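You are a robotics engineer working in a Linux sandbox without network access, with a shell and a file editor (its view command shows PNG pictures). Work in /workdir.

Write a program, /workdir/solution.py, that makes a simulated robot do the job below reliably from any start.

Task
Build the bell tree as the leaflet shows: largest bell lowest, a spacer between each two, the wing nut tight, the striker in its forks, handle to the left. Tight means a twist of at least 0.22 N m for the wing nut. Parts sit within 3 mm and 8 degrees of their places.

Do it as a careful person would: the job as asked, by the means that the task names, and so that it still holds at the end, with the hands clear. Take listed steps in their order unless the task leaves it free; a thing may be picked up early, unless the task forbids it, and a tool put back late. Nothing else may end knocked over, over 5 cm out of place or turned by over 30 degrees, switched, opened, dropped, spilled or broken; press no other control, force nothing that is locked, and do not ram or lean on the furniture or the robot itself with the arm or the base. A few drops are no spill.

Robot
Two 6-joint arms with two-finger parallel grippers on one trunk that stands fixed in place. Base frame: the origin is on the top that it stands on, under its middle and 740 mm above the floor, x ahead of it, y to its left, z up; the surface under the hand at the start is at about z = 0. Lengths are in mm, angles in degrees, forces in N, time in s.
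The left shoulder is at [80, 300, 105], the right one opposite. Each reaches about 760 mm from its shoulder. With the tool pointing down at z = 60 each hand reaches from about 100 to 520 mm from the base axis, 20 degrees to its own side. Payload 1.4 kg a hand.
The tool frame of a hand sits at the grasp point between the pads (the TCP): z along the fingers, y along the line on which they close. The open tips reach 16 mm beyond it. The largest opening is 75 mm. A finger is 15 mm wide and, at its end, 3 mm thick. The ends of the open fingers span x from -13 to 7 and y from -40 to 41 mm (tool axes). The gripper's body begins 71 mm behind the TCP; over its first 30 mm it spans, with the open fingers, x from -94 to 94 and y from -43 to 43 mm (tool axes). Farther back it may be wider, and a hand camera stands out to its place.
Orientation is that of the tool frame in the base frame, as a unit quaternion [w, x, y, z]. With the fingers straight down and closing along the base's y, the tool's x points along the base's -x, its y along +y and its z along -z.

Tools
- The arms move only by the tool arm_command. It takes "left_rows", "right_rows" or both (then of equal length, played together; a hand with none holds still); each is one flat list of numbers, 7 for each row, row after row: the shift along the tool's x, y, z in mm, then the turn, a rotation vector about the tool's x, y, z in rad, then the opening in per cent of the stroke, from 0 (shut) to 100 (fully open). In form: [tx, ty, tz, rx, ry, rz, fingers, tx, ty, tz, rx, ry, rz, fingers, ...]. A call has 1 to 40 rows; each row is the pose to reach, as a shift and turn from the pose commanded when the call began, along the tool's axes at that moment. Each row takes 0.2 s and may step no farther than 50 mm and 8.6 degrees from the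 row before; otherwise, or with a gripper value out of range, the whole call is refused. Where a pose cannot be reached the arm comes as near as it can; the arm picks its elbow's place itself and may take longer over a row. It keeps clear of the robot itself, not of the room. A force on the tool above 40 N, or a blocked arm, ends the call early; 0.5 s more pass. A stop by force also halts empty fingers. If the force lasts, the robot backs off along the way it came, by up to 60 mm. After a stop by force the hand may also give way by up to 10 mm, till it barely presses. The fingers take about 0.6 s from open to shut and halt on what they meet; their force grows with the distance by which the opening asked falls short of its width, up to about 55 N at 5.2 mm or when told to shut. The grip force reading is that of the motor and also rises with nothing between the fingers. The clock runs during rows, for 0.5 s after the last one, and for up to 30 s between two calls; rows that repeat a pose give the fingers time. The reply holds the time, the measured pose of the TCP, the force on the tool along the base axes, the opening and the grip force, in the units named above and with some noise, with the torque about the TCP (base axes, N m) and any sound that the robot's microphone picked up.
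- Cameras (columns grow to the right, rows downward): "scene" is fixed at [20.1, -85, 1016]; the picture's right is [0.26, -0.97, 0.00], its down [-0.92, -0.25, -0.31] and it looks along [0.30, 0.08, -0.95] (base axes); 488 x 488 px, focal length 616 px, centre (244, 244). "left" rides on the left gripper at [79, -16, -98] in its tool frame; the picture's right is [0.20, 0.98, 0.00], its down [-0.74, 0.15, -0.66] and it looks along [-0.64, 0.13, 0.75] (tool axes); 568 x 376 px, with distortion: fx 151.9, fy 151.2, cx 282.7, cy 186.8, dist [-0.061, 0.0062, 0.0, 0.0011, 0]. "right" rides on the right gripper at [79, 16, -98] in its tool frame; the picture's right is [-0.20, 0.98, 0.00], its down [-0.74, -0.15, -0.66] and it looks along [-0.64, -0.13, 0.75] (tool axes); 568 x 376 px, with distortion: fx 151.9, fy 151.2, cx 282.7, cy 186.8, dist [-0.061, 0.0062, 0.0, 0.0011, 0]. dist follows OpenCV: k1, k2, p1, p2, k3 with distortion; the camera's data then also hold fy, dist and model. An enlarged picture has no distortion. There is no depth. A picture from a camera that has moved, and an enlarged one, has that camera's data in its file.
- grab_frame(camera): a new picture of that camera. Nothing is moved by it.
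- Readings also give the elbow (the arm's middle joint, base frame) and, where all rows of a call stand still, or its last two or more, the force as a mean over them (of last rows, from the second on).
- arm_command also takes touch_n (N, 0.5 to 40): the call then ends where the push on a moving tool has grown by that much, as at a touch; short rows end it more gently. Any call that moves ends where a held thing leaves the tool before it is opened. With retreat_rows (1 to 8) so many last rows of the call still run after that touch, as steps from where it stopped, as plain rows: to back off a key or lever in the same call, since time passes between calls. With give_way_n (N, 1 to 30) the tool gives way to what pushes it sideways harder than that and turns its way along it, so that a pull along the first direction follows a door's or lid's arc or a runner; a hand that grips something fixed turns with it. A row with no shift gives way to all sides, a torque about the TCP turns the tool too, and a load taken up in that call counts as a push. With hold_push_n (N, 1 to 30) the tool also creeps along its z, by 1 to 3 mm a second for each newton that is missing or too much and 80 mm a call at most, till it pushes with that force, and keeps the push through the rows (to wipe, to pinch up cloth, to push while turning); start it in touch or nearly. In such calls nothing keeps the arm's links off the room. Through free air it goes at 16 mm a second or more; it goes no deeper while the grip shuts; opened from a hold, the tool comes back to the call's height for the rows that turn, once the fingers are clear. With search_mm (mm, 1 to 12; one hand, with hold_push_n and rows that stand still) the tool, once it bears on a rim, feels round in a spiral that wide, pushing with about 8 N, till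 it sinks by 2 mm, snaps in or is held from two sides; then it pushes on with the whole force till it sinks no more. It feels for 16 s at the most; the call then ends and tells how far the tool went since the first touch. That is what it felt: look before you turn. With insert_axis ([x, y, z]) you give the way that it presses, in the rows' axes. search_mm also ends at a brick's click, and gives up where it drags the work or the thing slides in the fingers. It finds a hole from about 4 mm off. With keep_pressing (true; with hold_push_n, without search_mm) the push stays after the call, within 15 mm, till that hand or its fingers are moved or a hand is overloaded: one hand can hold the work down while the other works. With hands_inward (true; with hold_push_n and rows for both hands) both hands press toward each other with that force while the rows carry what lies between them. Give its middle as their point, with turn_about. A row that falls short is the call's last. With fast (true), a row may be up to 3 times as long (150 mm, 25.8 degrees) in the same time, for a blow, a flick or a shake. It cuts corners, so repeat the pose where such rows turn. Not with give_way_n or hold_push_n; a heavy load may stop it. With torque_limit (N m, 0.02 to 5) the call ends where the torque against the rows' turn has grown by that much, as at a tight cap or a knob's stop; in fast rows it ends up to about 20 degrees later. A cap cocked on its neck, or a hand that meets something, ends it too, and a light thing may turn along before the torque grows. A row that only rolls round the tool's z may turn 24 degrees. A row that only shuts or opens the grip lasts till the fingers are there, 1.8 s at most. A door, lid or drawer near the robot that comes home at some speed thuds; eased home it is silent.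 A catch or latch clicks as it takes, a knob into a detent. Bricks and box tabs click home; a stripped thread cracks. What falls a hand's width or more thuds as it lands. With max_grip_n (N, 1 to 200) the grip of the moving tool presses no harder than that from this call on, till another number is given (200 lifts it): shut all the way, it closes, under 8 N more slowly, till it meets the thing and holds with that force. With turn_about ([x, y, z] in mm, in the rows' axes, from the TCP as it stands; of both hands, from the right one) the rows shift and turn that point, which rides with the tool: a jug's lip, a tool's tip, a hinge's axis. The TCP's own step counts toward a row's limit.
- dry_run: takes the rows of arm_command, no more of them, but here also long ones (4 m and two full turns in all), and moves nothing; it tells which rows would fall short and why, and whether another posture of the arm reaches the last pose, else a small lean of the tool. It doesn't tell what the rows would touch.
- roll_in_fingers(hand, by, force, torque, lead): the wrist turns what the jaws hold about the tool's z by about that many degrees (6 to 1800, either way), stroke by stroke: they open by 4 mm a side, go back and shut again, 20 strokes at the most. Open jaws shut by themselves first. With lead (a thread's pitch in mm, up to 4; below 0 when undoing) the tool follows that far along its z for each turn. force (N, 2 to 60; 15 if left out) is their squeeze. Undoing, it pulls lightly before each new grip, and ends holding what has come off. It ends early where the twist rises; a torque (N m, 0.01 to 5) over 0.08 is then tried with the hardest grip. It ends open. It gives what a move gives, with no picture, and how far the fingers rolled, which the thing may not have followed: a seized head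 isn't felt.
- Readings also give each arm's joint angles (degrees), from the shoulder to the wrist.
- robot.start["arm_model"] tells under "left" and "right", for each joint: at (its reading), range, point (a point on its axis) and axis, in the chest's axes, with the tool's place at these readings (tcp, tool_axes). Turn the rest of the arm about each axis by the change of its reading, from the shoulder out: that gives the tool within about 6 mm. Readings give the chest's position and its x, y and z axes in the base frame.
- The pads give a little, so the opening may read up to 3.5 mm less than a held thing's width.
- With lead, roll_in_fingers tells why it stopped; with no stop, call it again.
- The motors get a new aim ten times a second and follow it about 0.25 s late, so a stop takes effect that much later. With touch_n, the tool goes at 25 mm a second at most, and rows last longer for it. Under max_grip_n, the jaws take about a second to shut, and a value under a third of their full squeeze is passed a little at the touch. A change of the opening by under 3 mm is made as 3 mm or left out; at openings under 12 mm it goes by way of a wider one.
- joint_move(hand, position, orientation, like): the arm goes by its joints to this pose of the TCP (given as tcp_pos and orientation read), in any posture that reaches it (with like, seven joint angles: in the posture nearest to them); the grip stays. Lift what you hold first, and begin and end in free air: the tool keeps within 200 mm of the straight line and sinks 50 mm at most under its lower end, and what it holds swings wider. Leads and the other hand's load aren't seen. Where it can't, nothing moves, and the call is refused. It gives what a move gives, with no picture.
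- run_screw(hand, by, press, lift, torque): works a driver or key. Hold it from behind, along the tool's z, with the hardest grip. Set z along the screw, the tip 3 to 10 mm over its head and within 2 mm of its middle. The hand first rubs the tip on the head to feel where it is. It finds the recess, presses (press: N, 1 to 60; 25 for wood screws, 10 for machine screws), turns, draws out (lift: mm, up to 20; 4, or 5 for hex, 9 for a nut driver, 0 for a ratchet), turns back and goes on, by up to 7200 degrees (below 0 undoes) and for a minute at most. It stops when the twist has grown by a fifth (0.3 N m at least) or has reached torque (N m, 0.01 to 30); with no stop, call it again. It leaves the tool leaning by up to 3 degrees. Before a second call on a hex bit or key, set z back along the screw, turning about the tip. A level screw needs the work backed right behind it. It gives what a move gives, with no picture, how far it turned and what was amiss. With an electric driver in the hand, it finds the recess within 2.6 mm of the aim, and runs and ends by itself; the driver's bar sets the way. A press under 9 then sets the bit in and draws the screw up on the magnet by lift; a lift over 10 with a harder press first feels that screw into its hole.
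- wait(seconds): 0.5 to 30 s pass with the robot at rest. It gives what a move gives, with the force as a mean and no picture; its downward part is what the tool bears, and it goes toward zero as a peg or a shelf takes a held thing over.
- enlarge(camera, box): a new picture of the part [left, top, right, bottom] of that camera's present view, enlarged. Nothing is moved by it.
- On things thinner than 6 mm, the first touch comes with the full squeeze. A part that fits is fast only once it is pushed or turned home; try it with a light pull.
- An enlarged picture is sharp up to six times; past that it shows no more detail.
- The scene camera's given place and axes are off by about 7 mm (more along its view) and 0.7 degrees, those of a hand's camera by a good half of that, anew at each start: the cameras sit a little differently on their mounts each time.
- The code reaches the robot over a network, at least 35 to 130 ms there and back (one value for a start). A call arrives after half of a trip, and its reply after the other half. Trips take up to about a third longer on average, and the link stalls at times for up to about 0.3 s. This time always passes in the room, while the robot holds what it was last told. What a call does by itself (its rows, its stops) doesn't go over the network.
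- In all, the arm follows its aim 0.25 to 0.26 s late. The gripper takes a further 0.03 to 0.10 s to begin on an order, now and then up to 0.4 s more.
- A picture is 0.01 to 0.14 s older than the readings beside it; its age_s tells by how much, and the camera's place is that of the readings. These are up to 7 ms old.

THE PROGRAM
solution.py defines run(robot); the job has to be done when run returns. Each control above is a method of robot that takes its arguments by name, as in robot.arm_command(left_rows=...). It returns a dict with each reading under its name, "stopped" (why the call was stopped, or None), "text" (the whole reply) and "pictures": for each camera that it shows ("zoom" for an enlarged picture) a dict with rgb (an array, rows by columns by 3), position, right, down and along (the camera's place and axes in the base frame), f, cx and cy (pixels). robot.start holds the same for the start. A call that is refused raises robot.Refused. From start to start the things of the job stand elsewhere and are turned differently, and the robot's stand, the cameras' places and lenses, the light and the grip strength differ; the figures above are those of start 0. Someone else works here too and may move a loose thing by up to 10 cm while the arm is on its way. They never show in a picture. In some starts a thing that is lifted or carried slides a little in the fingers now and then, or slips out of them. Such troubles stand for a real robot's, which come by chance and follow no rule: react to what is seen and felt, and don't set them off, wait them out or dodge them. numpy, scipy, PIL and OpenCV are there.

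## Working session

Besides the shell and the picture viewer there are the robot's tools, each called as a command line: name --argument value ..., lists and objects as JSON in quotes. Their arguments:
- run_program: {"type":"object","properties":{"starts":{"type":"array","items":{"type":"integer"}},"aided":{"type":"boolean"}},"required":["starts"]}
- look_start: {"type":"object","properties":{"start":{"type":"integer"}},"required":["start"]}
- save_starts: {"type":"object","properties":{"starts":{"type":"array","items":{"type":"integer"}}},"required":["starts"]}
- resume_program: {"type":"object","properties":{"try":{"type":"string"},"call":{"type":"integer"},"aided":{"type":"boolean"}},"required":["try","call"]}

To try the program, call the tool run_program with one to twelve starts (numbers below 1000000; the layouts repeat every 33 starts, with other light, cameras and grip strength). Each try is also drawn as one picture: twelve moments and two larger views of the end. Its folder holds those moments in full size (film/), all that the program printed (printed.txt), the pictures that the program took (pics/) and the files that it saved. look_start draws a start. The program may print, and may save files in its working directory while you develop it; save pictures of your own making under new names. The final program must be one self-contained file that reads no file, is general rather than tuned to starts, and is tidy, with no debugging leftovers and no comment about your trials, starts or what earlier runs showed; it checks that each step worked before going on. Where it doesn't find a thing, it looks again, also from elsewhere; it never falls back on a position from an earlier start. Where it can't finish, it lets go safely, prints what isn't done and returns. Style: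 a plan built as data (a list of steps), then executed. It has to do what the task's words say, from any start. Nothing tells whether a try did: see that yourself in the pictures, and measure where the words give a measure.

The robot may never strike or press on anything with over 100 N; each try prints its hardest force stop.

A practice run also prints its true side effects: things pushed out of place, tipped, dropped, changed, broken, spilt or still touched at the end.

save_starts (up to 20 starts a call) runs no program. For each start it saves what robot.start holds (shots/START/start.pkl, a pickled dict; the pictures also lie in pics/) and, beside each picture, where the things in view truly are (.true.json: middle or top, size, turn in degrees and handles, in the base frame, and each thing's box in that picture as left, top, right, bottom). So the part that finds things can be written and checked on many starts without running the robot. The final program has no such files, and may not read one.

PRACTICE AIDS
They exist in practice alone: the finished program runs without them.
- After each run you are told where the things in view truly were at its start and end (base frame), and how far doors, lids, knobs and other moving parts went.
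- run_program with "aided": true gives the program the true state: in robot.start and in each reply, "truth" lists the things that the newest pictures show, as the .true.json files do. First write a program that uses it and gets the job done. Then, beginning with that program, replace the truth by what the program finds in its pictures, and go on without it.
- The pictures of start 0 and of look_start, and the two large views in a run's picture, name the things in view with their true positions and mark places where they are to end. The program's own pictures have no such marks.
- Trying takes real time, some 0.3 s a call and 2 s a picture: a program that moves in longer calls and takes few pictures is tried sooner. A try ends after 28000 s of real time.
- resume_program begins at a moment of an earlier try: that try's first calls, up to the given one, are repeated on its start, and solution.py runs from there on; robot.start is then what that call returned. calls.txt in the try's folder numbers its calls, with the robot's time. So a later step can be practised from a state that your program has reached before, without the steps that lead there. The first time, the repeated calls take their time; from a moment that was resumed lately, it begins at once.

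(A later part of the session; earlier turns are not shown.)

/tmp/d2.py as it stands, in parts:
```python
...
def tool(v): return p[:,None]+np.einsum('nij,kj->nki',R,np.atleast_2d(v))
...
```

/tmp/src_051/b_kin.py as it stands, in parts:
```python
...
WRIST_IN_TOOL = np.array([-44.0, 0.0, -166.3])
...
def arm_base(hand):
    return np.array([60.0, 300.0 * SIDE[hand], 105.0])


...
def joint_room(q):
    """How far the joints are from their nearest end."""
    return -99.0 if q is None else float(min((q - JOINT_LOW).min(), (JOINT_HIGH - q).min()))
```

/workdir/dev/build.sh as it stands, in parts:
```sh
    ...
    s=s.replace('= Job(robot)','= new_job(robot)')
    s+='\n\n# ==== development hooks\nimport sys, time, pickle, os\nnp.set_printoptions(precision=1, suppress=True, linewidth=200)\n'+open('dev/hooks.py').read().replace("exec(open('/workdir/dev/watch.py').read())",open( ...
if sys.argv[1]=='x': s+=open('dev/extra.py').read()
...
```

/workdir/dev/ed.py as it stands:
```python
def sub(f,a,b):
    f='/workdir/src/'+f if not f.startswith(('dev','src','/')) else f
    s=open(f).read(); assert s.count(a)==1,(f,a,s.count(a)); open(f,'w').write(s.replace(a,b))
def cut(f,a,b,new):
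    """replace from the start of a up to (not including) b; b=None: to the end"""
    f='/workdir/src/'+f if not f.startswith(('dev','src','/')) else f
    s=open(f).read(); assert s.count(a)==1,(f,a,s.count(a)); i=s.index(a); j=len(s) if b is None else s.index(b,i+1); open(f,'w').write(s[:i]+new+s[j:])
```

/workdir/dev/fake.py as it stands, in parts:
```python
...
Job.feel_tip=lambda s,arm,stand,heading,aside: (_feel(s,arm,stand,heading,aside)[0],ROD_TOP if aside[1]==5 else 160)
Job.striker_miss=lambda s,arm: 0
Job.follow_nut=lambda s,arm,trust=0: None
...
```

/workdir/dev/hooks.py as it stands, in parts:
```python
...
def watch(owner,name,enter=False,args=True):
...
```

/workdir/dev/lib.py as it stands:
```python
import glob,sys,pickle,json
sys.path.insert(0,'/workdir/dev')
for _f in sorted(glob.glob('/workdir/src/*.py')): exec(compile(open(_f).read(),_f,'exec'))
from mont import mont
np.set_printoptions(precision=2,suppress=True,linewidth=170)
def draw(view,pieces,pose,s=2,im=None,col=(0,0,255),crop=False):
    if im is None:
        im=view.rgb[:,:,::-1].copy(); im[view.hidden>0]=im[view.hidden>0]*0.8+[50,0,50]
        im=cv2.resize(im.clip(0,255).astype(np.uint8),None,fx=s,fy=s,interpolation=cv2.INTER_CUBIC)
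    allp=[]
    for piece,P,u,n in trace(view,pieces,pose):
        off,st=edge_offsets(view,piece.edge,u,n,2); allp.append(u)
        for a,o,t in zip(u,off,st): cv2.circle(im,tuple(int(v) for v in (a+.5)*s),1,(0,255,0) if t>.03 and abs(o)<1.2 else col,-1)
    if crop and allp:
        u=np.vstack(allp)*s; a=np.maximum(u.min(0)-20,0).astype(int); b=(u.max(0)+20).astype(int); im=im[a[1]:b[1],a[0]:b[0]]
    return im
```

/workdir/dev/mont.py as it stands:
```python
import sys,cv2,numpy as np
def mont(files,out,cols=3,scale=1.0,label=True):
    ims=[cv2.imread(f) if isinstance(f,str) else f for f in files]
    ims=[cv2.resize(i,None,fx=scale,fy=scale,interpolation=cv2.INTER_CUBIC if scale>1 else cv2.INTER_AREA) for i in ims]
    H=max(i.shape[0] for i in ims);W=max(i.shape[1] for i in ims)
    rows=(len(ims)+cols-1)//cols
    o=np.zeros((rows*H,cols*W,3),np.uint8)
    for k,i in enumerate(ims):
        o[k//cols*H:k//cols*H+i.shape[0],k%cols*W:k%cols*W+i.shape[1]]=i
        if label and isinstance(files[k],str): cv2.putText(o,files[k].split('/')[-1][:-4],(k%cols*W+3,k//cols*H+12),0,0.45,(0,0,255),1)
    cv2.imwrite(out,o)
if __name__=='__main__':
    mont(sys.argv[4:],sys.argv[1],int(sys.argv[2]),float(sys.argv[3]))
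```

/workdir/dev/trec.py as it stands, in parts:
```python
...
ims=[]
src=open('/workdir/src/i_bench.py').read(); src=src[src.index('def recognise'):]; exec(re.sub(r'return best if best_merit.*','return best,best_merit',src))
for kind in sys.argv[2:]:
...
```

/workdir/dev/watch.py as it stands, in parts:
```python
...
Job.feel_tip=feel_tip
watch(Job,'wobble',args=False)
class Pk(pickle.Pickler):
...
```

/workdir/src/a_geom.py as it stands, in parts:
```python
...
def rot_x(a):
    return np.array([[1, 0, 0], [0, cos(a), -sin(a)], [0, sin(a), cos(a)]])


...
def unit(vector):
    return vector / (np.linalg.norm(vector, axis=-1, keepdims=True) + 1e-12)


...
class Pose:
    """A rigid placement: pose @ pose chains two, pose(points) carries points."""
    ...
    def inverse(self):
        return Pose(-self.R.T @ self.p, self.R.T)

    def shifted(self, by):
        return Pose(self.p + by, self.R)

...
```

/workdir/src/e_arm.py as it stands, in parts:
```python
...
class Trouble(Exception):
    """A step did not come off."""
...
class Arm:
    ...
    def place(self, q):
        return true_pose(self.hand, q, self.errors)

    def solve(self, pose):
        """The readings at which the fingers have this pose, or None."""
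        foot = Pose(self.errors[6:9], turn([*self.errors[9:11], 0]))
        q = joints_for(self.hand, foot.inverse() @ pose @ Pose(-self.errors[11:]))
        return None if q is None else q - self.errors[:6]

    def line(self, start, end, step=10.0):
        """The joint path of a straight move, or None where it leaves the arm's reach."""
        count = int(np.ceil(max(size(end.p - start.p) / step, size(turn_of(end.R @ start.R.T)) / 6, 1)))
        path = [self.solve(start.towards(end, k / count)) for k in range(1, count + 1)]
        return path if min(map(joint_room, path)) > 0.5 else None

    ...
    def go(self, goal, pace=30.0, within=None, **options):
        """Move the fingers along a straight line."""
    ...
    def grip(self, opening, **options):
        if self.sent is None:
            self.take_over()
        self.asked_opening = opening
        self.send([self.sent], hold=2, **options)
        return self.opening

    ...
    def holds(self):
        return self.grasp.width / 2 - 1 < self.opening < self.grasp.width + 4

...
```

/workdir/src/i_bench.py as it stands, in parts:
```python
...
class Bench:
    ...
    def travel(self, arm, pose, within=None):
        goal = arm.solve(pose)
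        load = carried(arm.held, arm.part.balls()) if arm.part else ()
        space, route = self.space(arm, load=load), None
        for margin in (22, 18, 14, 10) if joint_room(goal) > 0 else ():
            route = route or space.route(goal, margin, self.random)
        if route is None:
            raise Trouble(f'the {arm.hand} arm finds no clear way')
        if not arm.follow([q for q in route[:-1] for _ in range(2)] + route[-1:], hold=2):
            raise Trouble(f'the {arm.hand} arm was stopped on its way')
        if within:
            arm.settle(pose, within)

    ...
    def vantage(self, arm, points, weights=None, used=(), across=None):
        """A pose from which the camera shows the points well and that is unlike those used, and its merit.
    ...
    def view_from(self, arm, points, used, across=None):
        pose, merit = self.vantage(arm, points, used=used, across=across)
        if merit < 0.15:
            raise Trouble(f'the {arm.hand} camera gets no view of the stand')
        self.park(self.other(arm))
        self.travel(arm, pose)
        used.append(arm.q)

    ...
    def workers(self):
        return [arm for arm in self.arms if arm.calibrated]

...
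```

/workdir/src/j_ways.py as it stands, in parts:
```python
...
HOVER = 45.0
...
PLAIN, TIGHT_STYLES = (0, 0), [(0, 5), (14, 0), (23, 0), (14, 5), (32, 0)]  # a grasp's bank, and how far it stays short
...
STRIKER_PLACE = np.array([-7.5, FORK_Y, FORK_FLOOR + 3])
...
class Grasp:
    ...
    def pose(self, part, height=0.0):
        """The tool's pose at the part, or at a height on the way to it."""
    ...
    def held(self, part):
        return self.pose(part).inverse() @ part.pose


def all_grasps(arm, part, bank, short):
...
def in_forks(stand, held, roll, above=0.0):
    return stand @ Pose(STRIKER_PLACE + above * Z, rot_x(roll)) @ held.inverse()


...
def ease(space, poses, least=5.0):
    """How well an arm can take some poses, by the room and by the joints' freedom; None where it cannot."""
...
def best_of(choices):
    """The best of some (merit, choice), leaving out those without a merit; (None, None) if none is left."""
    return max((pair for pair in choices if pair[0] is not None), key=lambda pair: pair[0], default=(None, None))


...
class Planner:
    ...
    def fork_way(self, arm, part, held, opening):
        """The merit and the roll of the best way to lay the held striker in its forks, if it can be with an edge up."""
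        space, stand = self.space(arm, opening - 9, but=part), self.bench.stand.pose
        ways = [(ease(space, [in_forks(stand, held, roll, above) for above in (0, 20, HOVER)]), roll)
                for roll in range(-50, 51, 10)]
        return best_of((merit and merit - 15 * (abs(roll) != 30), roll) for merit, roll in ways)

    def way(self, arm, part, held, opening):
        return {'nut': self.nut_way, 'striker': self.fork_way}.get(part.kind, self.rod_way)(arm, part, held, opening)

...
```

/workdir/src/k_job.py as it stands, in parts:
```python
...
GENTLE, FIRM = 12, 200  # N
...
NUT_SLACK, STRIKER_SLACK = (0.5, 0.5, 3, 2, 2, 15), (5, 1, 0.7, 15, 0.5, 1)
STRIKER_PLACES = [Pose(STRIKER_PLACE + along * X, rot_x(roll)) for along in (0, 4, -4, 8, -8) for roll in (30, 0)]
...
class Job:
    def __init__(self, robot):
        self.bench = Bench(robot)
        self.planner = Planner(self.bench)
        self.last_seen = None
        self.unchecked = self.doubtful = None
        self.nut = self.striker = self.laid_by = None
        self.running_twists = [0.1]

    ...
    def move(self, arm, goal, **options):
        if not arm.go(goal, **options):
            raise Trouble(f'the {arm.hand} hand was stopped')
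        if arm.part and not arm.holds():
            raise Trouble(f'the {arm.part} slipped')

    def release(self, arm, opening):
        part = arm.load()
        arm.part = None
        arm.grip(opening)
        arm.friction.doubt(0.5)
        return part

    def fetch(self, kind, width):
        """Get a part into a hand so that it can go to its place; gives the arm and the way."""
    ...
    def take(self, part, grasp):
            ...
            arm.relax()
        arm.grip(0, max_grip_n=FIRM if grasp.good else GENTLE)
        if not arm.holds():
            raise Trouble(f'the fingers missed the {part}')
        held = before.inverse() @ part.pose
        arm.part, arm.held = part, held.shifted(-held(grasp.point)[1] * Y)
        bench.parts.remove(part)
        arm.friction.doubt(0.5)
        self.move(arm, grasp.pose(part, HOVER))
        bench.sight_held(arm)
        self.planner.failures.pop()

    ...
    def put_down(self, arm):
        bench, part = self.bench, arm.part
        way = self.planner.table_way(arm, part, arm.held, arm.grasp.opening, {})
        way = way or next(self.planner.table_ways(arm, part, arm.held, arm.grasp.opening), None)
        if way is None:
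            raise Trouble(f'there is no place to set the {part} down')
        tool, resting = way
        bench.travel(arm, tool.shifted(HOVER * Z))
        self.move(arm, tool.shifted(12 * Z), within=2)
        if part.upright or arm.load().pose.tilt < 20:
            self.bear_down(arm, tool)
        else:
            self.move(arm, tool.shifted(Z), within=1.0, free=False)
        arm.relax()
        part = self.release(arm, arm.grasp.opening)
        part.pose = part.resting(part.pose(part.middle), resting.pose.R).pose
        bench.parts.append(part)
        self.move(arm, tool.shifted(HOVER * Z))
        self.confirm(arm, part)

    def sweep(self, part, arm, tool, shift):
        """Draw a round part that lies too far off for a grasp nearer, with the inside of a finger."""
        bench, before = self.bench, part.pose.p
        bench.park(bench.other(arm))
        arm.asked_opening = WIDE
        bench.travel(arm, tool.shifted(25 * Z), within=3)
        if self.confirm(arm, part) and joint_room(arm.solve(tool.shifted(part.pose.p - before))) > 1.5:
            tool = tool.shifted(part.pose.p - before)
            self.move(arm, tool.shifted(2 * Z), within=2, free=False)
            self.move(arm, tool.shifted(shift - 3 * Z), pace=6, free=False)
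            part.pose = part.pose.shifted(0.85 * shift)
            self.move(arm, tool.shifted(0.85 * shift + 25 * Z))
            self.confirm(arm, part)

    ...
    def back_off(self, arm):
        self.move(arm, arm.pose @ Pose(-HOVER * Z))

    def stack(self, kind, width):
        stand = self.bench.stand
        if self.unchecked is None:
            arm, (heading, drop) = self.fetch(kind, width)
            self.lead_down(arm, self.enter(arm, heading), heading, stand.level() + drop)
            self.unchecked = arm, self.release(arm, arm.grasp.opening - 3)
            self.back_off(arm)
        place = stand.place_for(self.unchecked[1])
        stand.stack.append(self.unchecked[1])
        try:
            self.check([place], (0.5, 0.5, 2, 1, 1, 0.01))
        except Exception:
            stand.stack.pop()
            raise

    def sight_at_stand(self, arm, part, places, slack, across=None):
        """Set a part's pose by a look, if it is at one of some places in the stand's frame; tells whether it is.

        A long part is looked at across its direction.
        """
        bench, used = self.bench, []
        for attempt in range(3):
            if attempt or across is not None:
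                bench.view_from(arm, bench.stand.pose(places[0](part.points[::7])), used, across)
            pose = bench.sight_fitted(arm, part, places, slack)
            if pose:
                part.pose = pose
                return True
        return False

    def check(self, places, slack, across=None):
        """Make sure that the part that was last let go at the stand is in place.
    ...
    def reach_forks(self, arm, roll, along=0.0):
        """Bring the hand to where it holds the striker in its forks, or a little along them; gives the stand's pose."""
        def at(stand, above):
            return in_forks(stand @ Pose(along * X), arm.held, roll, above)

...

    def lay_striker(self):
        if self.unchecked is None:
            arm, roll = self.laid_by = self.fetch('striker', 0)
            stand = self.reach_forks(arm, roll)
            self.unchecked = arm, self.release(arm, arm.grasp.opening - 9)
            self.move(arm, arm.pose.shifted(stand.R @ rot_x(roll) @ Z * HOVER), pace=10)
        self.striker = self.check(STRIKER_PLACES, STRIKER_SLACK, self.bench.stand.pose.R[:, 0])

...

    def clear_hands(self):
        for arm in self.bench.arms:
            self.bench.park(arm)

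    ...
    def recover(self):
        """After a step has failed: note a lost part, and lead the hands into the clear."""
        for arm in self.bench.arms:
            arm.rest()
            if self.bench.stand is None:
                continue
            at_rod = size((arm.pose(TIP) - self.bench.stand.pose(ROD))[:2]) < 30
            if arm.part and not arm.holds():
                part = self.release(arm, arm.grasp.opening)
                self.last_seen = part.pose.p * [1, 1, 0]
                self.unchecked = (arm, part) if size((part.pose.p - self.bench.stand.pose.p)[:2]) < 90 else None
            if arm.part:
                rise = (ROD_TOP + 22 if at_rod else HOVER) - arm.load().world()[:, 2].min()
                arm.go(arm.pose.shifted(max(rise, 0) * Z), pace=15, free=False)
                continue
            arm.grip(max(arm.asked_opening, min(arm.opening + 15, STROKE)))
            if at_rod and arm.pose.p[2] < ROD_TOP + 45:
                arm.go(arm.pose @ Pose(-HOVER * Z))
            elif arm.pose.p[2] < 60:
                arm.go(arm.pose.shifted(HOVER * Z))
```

View /tmp/m.png

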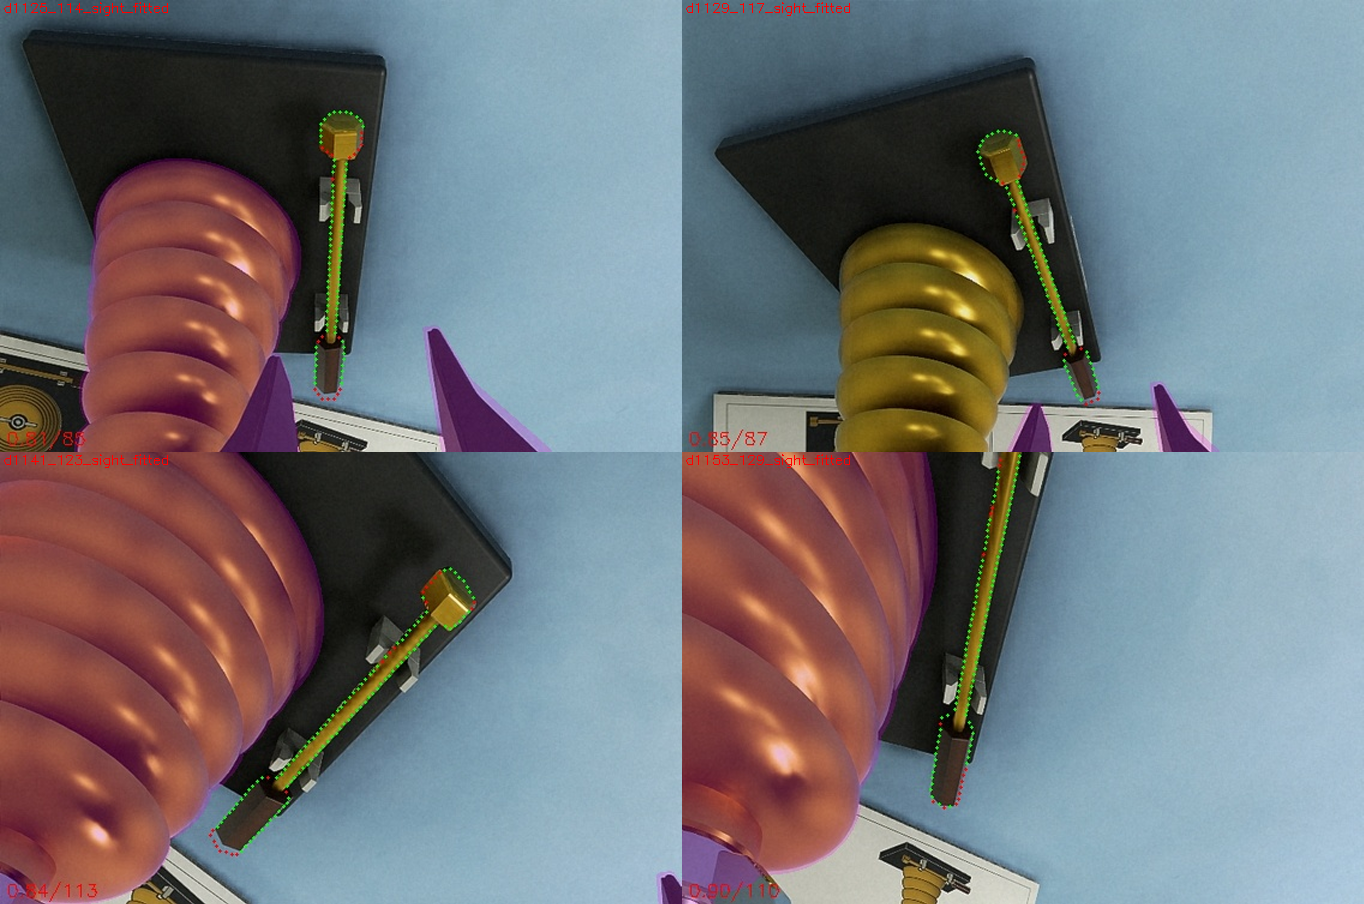

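```bash
cd /workdir && cat > /tmp/e2.py <<'E'
import sys; sys.path.insert(0,'dev')
from ed import *
f='src/e_arm.py'
sub(f,"""    def line(self, start""",'''    def within_reach(self, pose):
        """A pose in the clear, drawn a little towards the shoulder if the arm cannot stretch so far."""
        inward = unit(arm_base(self.hand) - pose(WRIST_IN_TOOL))
        nearer = (pose.shifted(by * inward) for by in range(0, 16, 2))
        return next((pose for pose in nearer if joint_room(self.solve(pose)) > 1.5), pose)

    def line(self, start''')
f='src/i_bench.py'
sub(f,"""        goal = arm.solve(pose)
        load =""","""        pose = arm.within_reach(pose)
        goal = arm.solve(pose)
        load =""")
f='src/j_ways.py'
sub(f,"""        ways = [(ease(space, [in_forks(stand, held, roll, above) for above in (0, 20, HOVER)]), roll)
                for roll in range(-50, 51, 10)]
""","""        heights = 0, 20, HOVER + (0 if arm.part else 8)
        ways = [(ease(space, [in_forks(stand, held, roll, above) for above in heights]), roll) for roll in range(-50, 51, 10)]
""")
sub(f,"""    def way(self, arm""",'''    def sliding_way(self, part):
        """The best grasp at the striker that lies in its forks, and the hand's roll for it; or None."""
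        ways = [(grasp, *self.fork_way(arm, part, grasp.held(part.at(Pose())), grasp.opening))
                for arm in self.bench.workers() for grasp in all_grasps(arm, part, *PLAIN)]
        return best_of((merit and merit + (grasp.width > 10), (grasp, roll)) for grasp, merit, roll in ways)[1]

    def way(self, arm''')
f='src/k_job.py'
sub(f,"        self.nut = self.striker = self.laid_by = None\n","        self.nut = self.striker = None\n")
sub(f,"""    def release(self, arm""",'''    def withdraw(self, arm, goal, **options):
        self.move(arm, arm.within_reach(goal), **options)

    def release(self, arm''')
sub(f,"""        self.move(arm, grasp.pose(part, HOVER))
        bench.sight_held""","""        self.withdraw(arm, grasp.pose(part, HOVER))
        bench.sight_held""")
sub(f,"""        self.move(arm, tool.shifted(HOVER * Z))
        self.confirm""","""        self.withdraw(arm, tool.shifted(HOVER * Z))
        self.confirm""")
sub(f,"self.move(arm, tool.shifted(0.85 * shift + 25 * Z))","self.withdraw(arm, tool.shifted(0.85 * shift + 25 * Z))")
sub(f,"        self.move(arm, arm.pose @ Pose(-HOVER * Z))\n","        self.withdraw(arm, arm.pose @ Pose(-HOVER * Z))\n")
sub(f,'''        A long part is looked at across its direction.
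        """
        bench, used = self.bench, []
        for attempt in range(3):
            if attempt or across is not None:
                bench.view_from(arm, bench.stand.pose(places[0](part.points[::7])), used, across)
''','''        A long part is looked at across its direction, by the camera that gets the best view of that kind.
        """
        bench, used, points = self.bench, [], places[0](part.points[::7])
        if across is not None:
            arm = max(bench.workers(), key=lambda arm: bench.vantage(arm, bench.stand.pose(points), across=across)[1])
        for attempt in range(3):
            if attempt or across is not None:
                bench.view_from(arm, bench.stand.pose(points), used, across)
''')
cut(f,"    def lay_striker(self)","    def clear_hands",'''    def leave_forks(self, arm, stand, roll):
        self.withdraw(arm, arm.pose.shifted(stand.R @ rot_x(roll) @ Z * HOVER), pace=10)

    def lay_striker(self):
        if self.unchecked is None:
            arm, roll = self.fetch('striker', 0)
            stand = self.reach_forks(arm, roll)
            self.unchecked = arm, self.release(arm, arm.grasp.opening - 9)
            self.leave_forks(arm, stand, roll)
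        self.striker = self.check(STRIKER_PLACES, STRIKER_SLACK, self.bench.stand.pose.R[:, 0])

    def striker_miss(self):
        """How far along its forks the striker is from its place."""
        stand = self.bench.stand
        if not self.sight_at_stand(None, self.striker, STRIKER_PLACES, STRIKER_SLACK, stand.pose.R[:, 0]):
            raise Trouble('the striker is not seen in its forks')
        return stand.seen.inverse()(self.striker.pose.p)[0] - STRIKER_PLACE[0]

    def centre_striker(self):
        """Slide the striker along its forks till it lies as the leaflet shows."""
        for tolerance in (1.5, 1.7, 2.0, 2.3):
            misses = [self.striker_miss(), self.striker_miss()]
            miss = np.clip(np.median(misses + [self.striker_miss()] if np.ptp(misses) > 1.5 else misses), -7, 7)
            if abs(miss) < tolerance:
                return
            way = self.planner.sliding_way(self.striker)
            if way is None:
                raise Trouble('no hand has room to slide the striker')
            (grasp, roll), arm = way, way[0].arm
            arm.grasp, arm.held, arm.asked_opening = grasp, grasp.held(self.striker.at(Pose())), grasp.opening - 9
            stand = self.reach_forks(arm, roll, miss / 2)
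            arm.grip(0, max_grip_n=FIRM)
            if arm.holds():
                self.move(arm, arm.pose.shifted(Z / 2 - miss * stand.R[:, 0]), within=0.6, free=False)
            arm.grip(grasp.opening - 9)
            self.leave_forks(arm, stand, roll)
        raise Trouble('the striker lies too far to one side')

''')
sub(f,"arm.go(arm.pose.shifted(max(rise, 0) * Z), pace=15, free=False)","arm.go(arm.within_reach(arm.pose.shifted(max(rise, 0) * Z)), pace=15, free=False)")
sub(f,"                arm.go(arm.pose @ Pose(-HOVER * Z))\n","                self.back_off(arm)\n")
sub(f,"                arm.go(arm.pose.shifted(HOVER * Z))\n","                self.withdraw(arm, arm.pose.shifted(HOVER * Z))\n")
sub('dev/fake.py',"Job.striker_miss=lambda s,arm: 0","""def miss(s):
    s.k=getattr(s,'k',0)+1; return 4 if s.k<3 else 0
Job.striker_miss=miss""")
sub('dev/watch.py',"watch(Job,'wobble',args=False)","watch(Job,'wobble',args=False); watch(Job,'striker_miss'); watch(Planner,'sliding_way',args=False)")
E
python3 /tmp/e2.py && dev/build.sh && dev/res.sh 055_start132 1121; cat runs/055_start132/calls.txt | sed -n '1p;2p;$p' | cut -c1-100
```

```text
2658 lines
/workdir/runs/055_start132/snap1121.pkl
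1 0.8 s joint_move
2 3.2 s arm_command
1194 1727.5 s arm_command
```

resume_program --try "055_start132" --call 1121

```text
start 132: the program ran to its end; ended at 1706 s after 36 calls; force stops 0; side effects: none; picture: runs/056_start132/film.png
truly, at the start (base frame, mm): bell tree stand middle [368.0, 7.0, 89.0], turned -159.0 degrees; cup bell middle [400.0, -170.0, 18.0], turned -91.0 degrees; spacer middle [152.0, 54.0, 5.0], turned -121.0 degrees; cup bell middle [427.0, 324.0, 17.0], turned -125.0 degrees; spacer middle [251.0, 159.0, 5.0], turned -77.0 degrees; cup bell middle [307.0, -288.0, 16.0], turned -7.0 degrees; spacer middle [323.0, 151.0, 5.0], turned 88.0 degrees; cup bell middle [426.0, 174.0, 15.0], turned 132.0 degrees; spacer middle [288.0, 333.0, 5.0], turned -54.0 degrees; cup bell middle [459.0, -291.0, 14.0], turned -70.0 degrees; spacer middle [110.0, 234.0, 5.0], turned -125.0 degrees; cup bell middle [299.0, -172.0, 13.0], turned -81.0 degrees; striker middle [160.0, -180.0, 7.0], turned -106.0 degrees; wing nut middle [186.0, 219.0, 9.0], turned 178.0 degrees; leaflet middle [598.0, 23.0, 133.0], turned -89.0 degrees
truly, at the end (base frame, mm): bell tree stand middle [368.0, 7.0, 89.0], turned -159.0 degrees; cup bell middle [373.0, -6.0, 43.0], turned -71.0 degrees; cup bell middle [373.0, -6.0, 65.0], turned -120.0 degrees; cup bell middle [374.0, -5.0, 87.0], turned 14.0 degrees; cup bell middle [373.0, -6.0, 109.0], turned 55.0 degrees; cup bell middle [373.0, -6.0, 131.0], turned -50.0 degrees; cup bell middle [373.0, -6.0, 153.0], turned -64.0 degrees; striker middle [357.0, 59.0, 32.0], turned -158.0 degrees; wing nut middle [373.0, -6.0, 176.0], turned -40.0 degrees
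The bell tree is built.
```

```bash
cd /workdir; cut -c1-170 runs/056_start132/log.txt; python3 dev/mont.py /tmp/m.png 2 1.2 $(ls runs/056_start132/d*sight_fitted*.jpg | head -4)
```

```text
1121 0s STEP slide the striker to the middle
1125 1643s   sight_near -> <[371.    5.4  -1. ] y-159 t0> 0.94/610 0.94/610 
1126 1643s  sight_fitted -> <[362.6  58.8  31.5] y-158 t12> 0.82/138 cpu 2
1126 1643s striker_miss -> -4.15  cpu 5
1129 1650s   sight_near -> <[373.4   3.9  -0. ] y-159 t0> 0.89/282 0.88/618 
1130 1650s  sight_fitted -> <[363.4  57.   32.1] y-158 t10> 0.87/150 cpu 2
1130 1650s striker_miss -> -2.42  cpu 5
1133 1658s   sight_near -> <[374.3   7.8  -0.5] y-159 t0> 0.89/601 0.89/601 
1134 1658s  sight_fitted -> <[364.   60.5  31.9] y-158 t11> 0.91/155 cpu 2
1134 1658s striker_miss -> -2.35  cpu 5
1134 1658s sliding_way -> [left lean 35 turned 180 bank 0 short 0 at [62.  0.  0.] 30]  cpu 2
1137 1667s sight_near -> <[371.7   7.7   0.7] y-158 t1> 0.90/679 0.90/679 
1139 1671s move z46 off [ 0.3 -0.3 -0.7] 0.3 deg op 14.90 F [ 0.1  1.9 -0.8]
1141 1671s sight_near -> <[371.6   7.7   0.3] y-158 t1> 0.85/272 0.83/555 
1142 1674s move z38 off [-0.5  0.8 -0.1] 0.2 deg op 14.90 F [ 0.7 -0.1  2. ]
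1143 1676s move z31 off [-0.3 -0.3 -0.2] 0.2 deg op 14.90 F [0.6 0.4 1.8]
1146 1680s move z30 off [-0.   0.   0.3] 0.3 deg op 4.40 F [ 2.2 -1.   0.2]
1148 1683s move z69 off [-2.1 -1.2  0.6] 0.7 deg op 15.30 F [-0.4 -0.6 -2.5]
1151 1692s   sight_near -> <[372.2   5.9  -0.3] y-158 t1> 0.94/633 0.94/633 
1152 1692s  sight_fitted -> <[361.6  58.3  31.7] y-158 t17> 0.94/161 cpu 2
1152 1692s striker_miss -> -1.80  cpu 6
1155 1700s   sight_near -> <[372.7   5.5  -1. ] y-158 t0> 0.93/305 0.90/615 
1156 1700s  sight_fitted -> <[361.8  57.9  31.2] y-158 t15> 0.94/151 cpu 2
1156 1700s striker_miss -> -1.42  cpu 5
1156 1700s STEP take the hands away
1157 1706s END cpu 32
```

View /tmp/m.png

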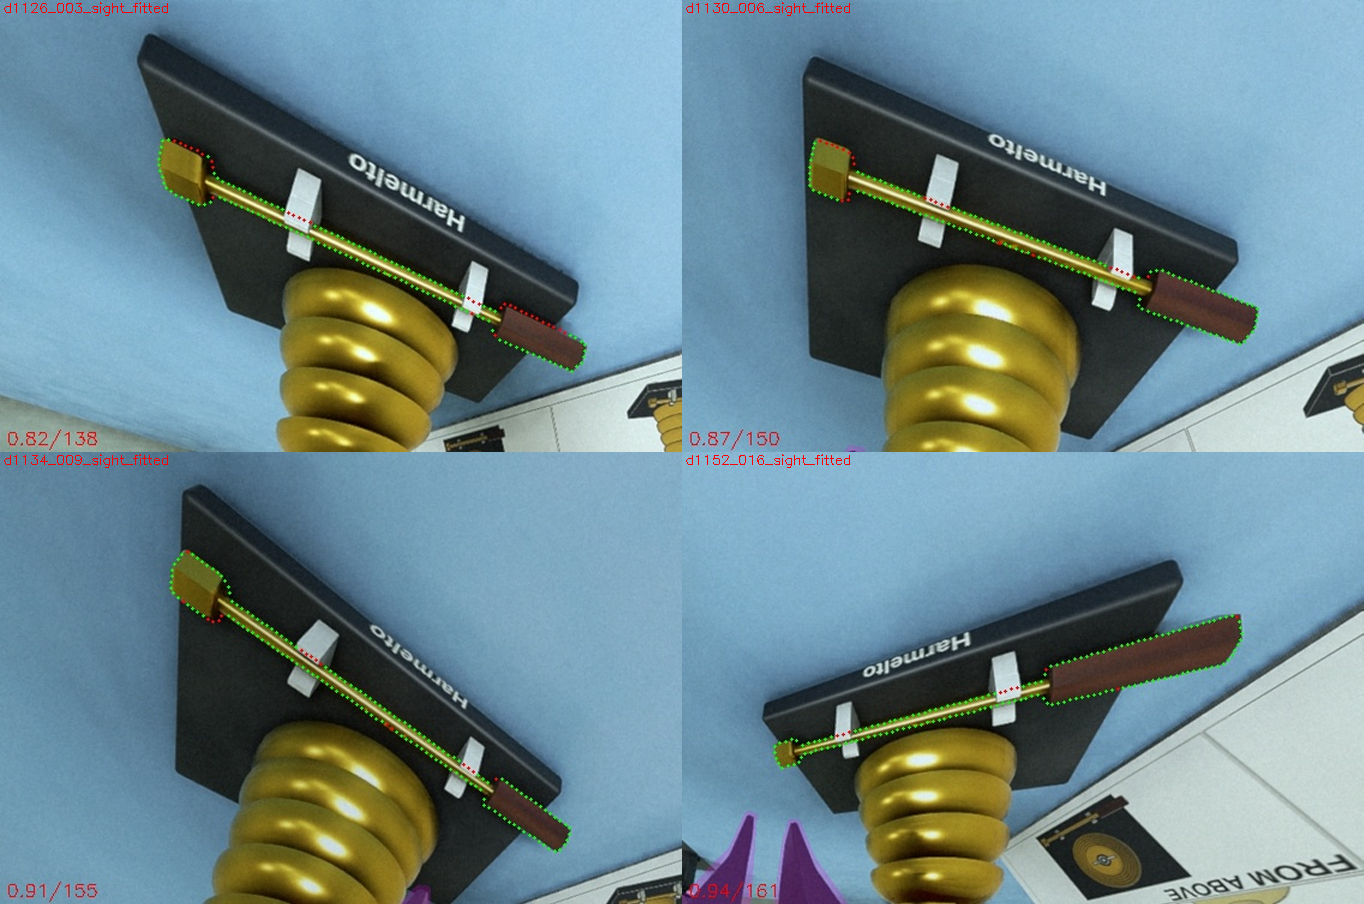

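```bash
cd /workdir; L=($(cat /tmp/layouts.txt)); (BERTH=-10 timeout 200 python3 dev/fake.py ${L[0]} ${L[4]} ${L[21]} > /tmp/fa.txt 2>&1 &  BERTH=-10 timeout 200 python3 dev/fake.py ${L[1]} ${L[31]} ${L[27]} > /tmp/fb.txt 2>&1; wait); cat /tmp/fa.txt /tmp/fb.txt
```

```text
ok   051_start132 L0 s0 |96 r35 |s r35 |88 l30 |s r35 |80 r35 |s l30 |72 l35 |s l30 |64 r35 |s l-12 PUT l30 |56 r35 |start l42 PUT l40 |turn |lay r20x-76 |slide |take 177s
ok   044_start100 L1 s0 |96 l30 |s l35 |88 l35 |s l35 |80 r30 |s l30 |72 l30 |s r35 |64 r35 |s l-34 PUT r30 |56 r35 |start l42 PUT r40 |turn |lay r20x-76 |slide |take 194s
```

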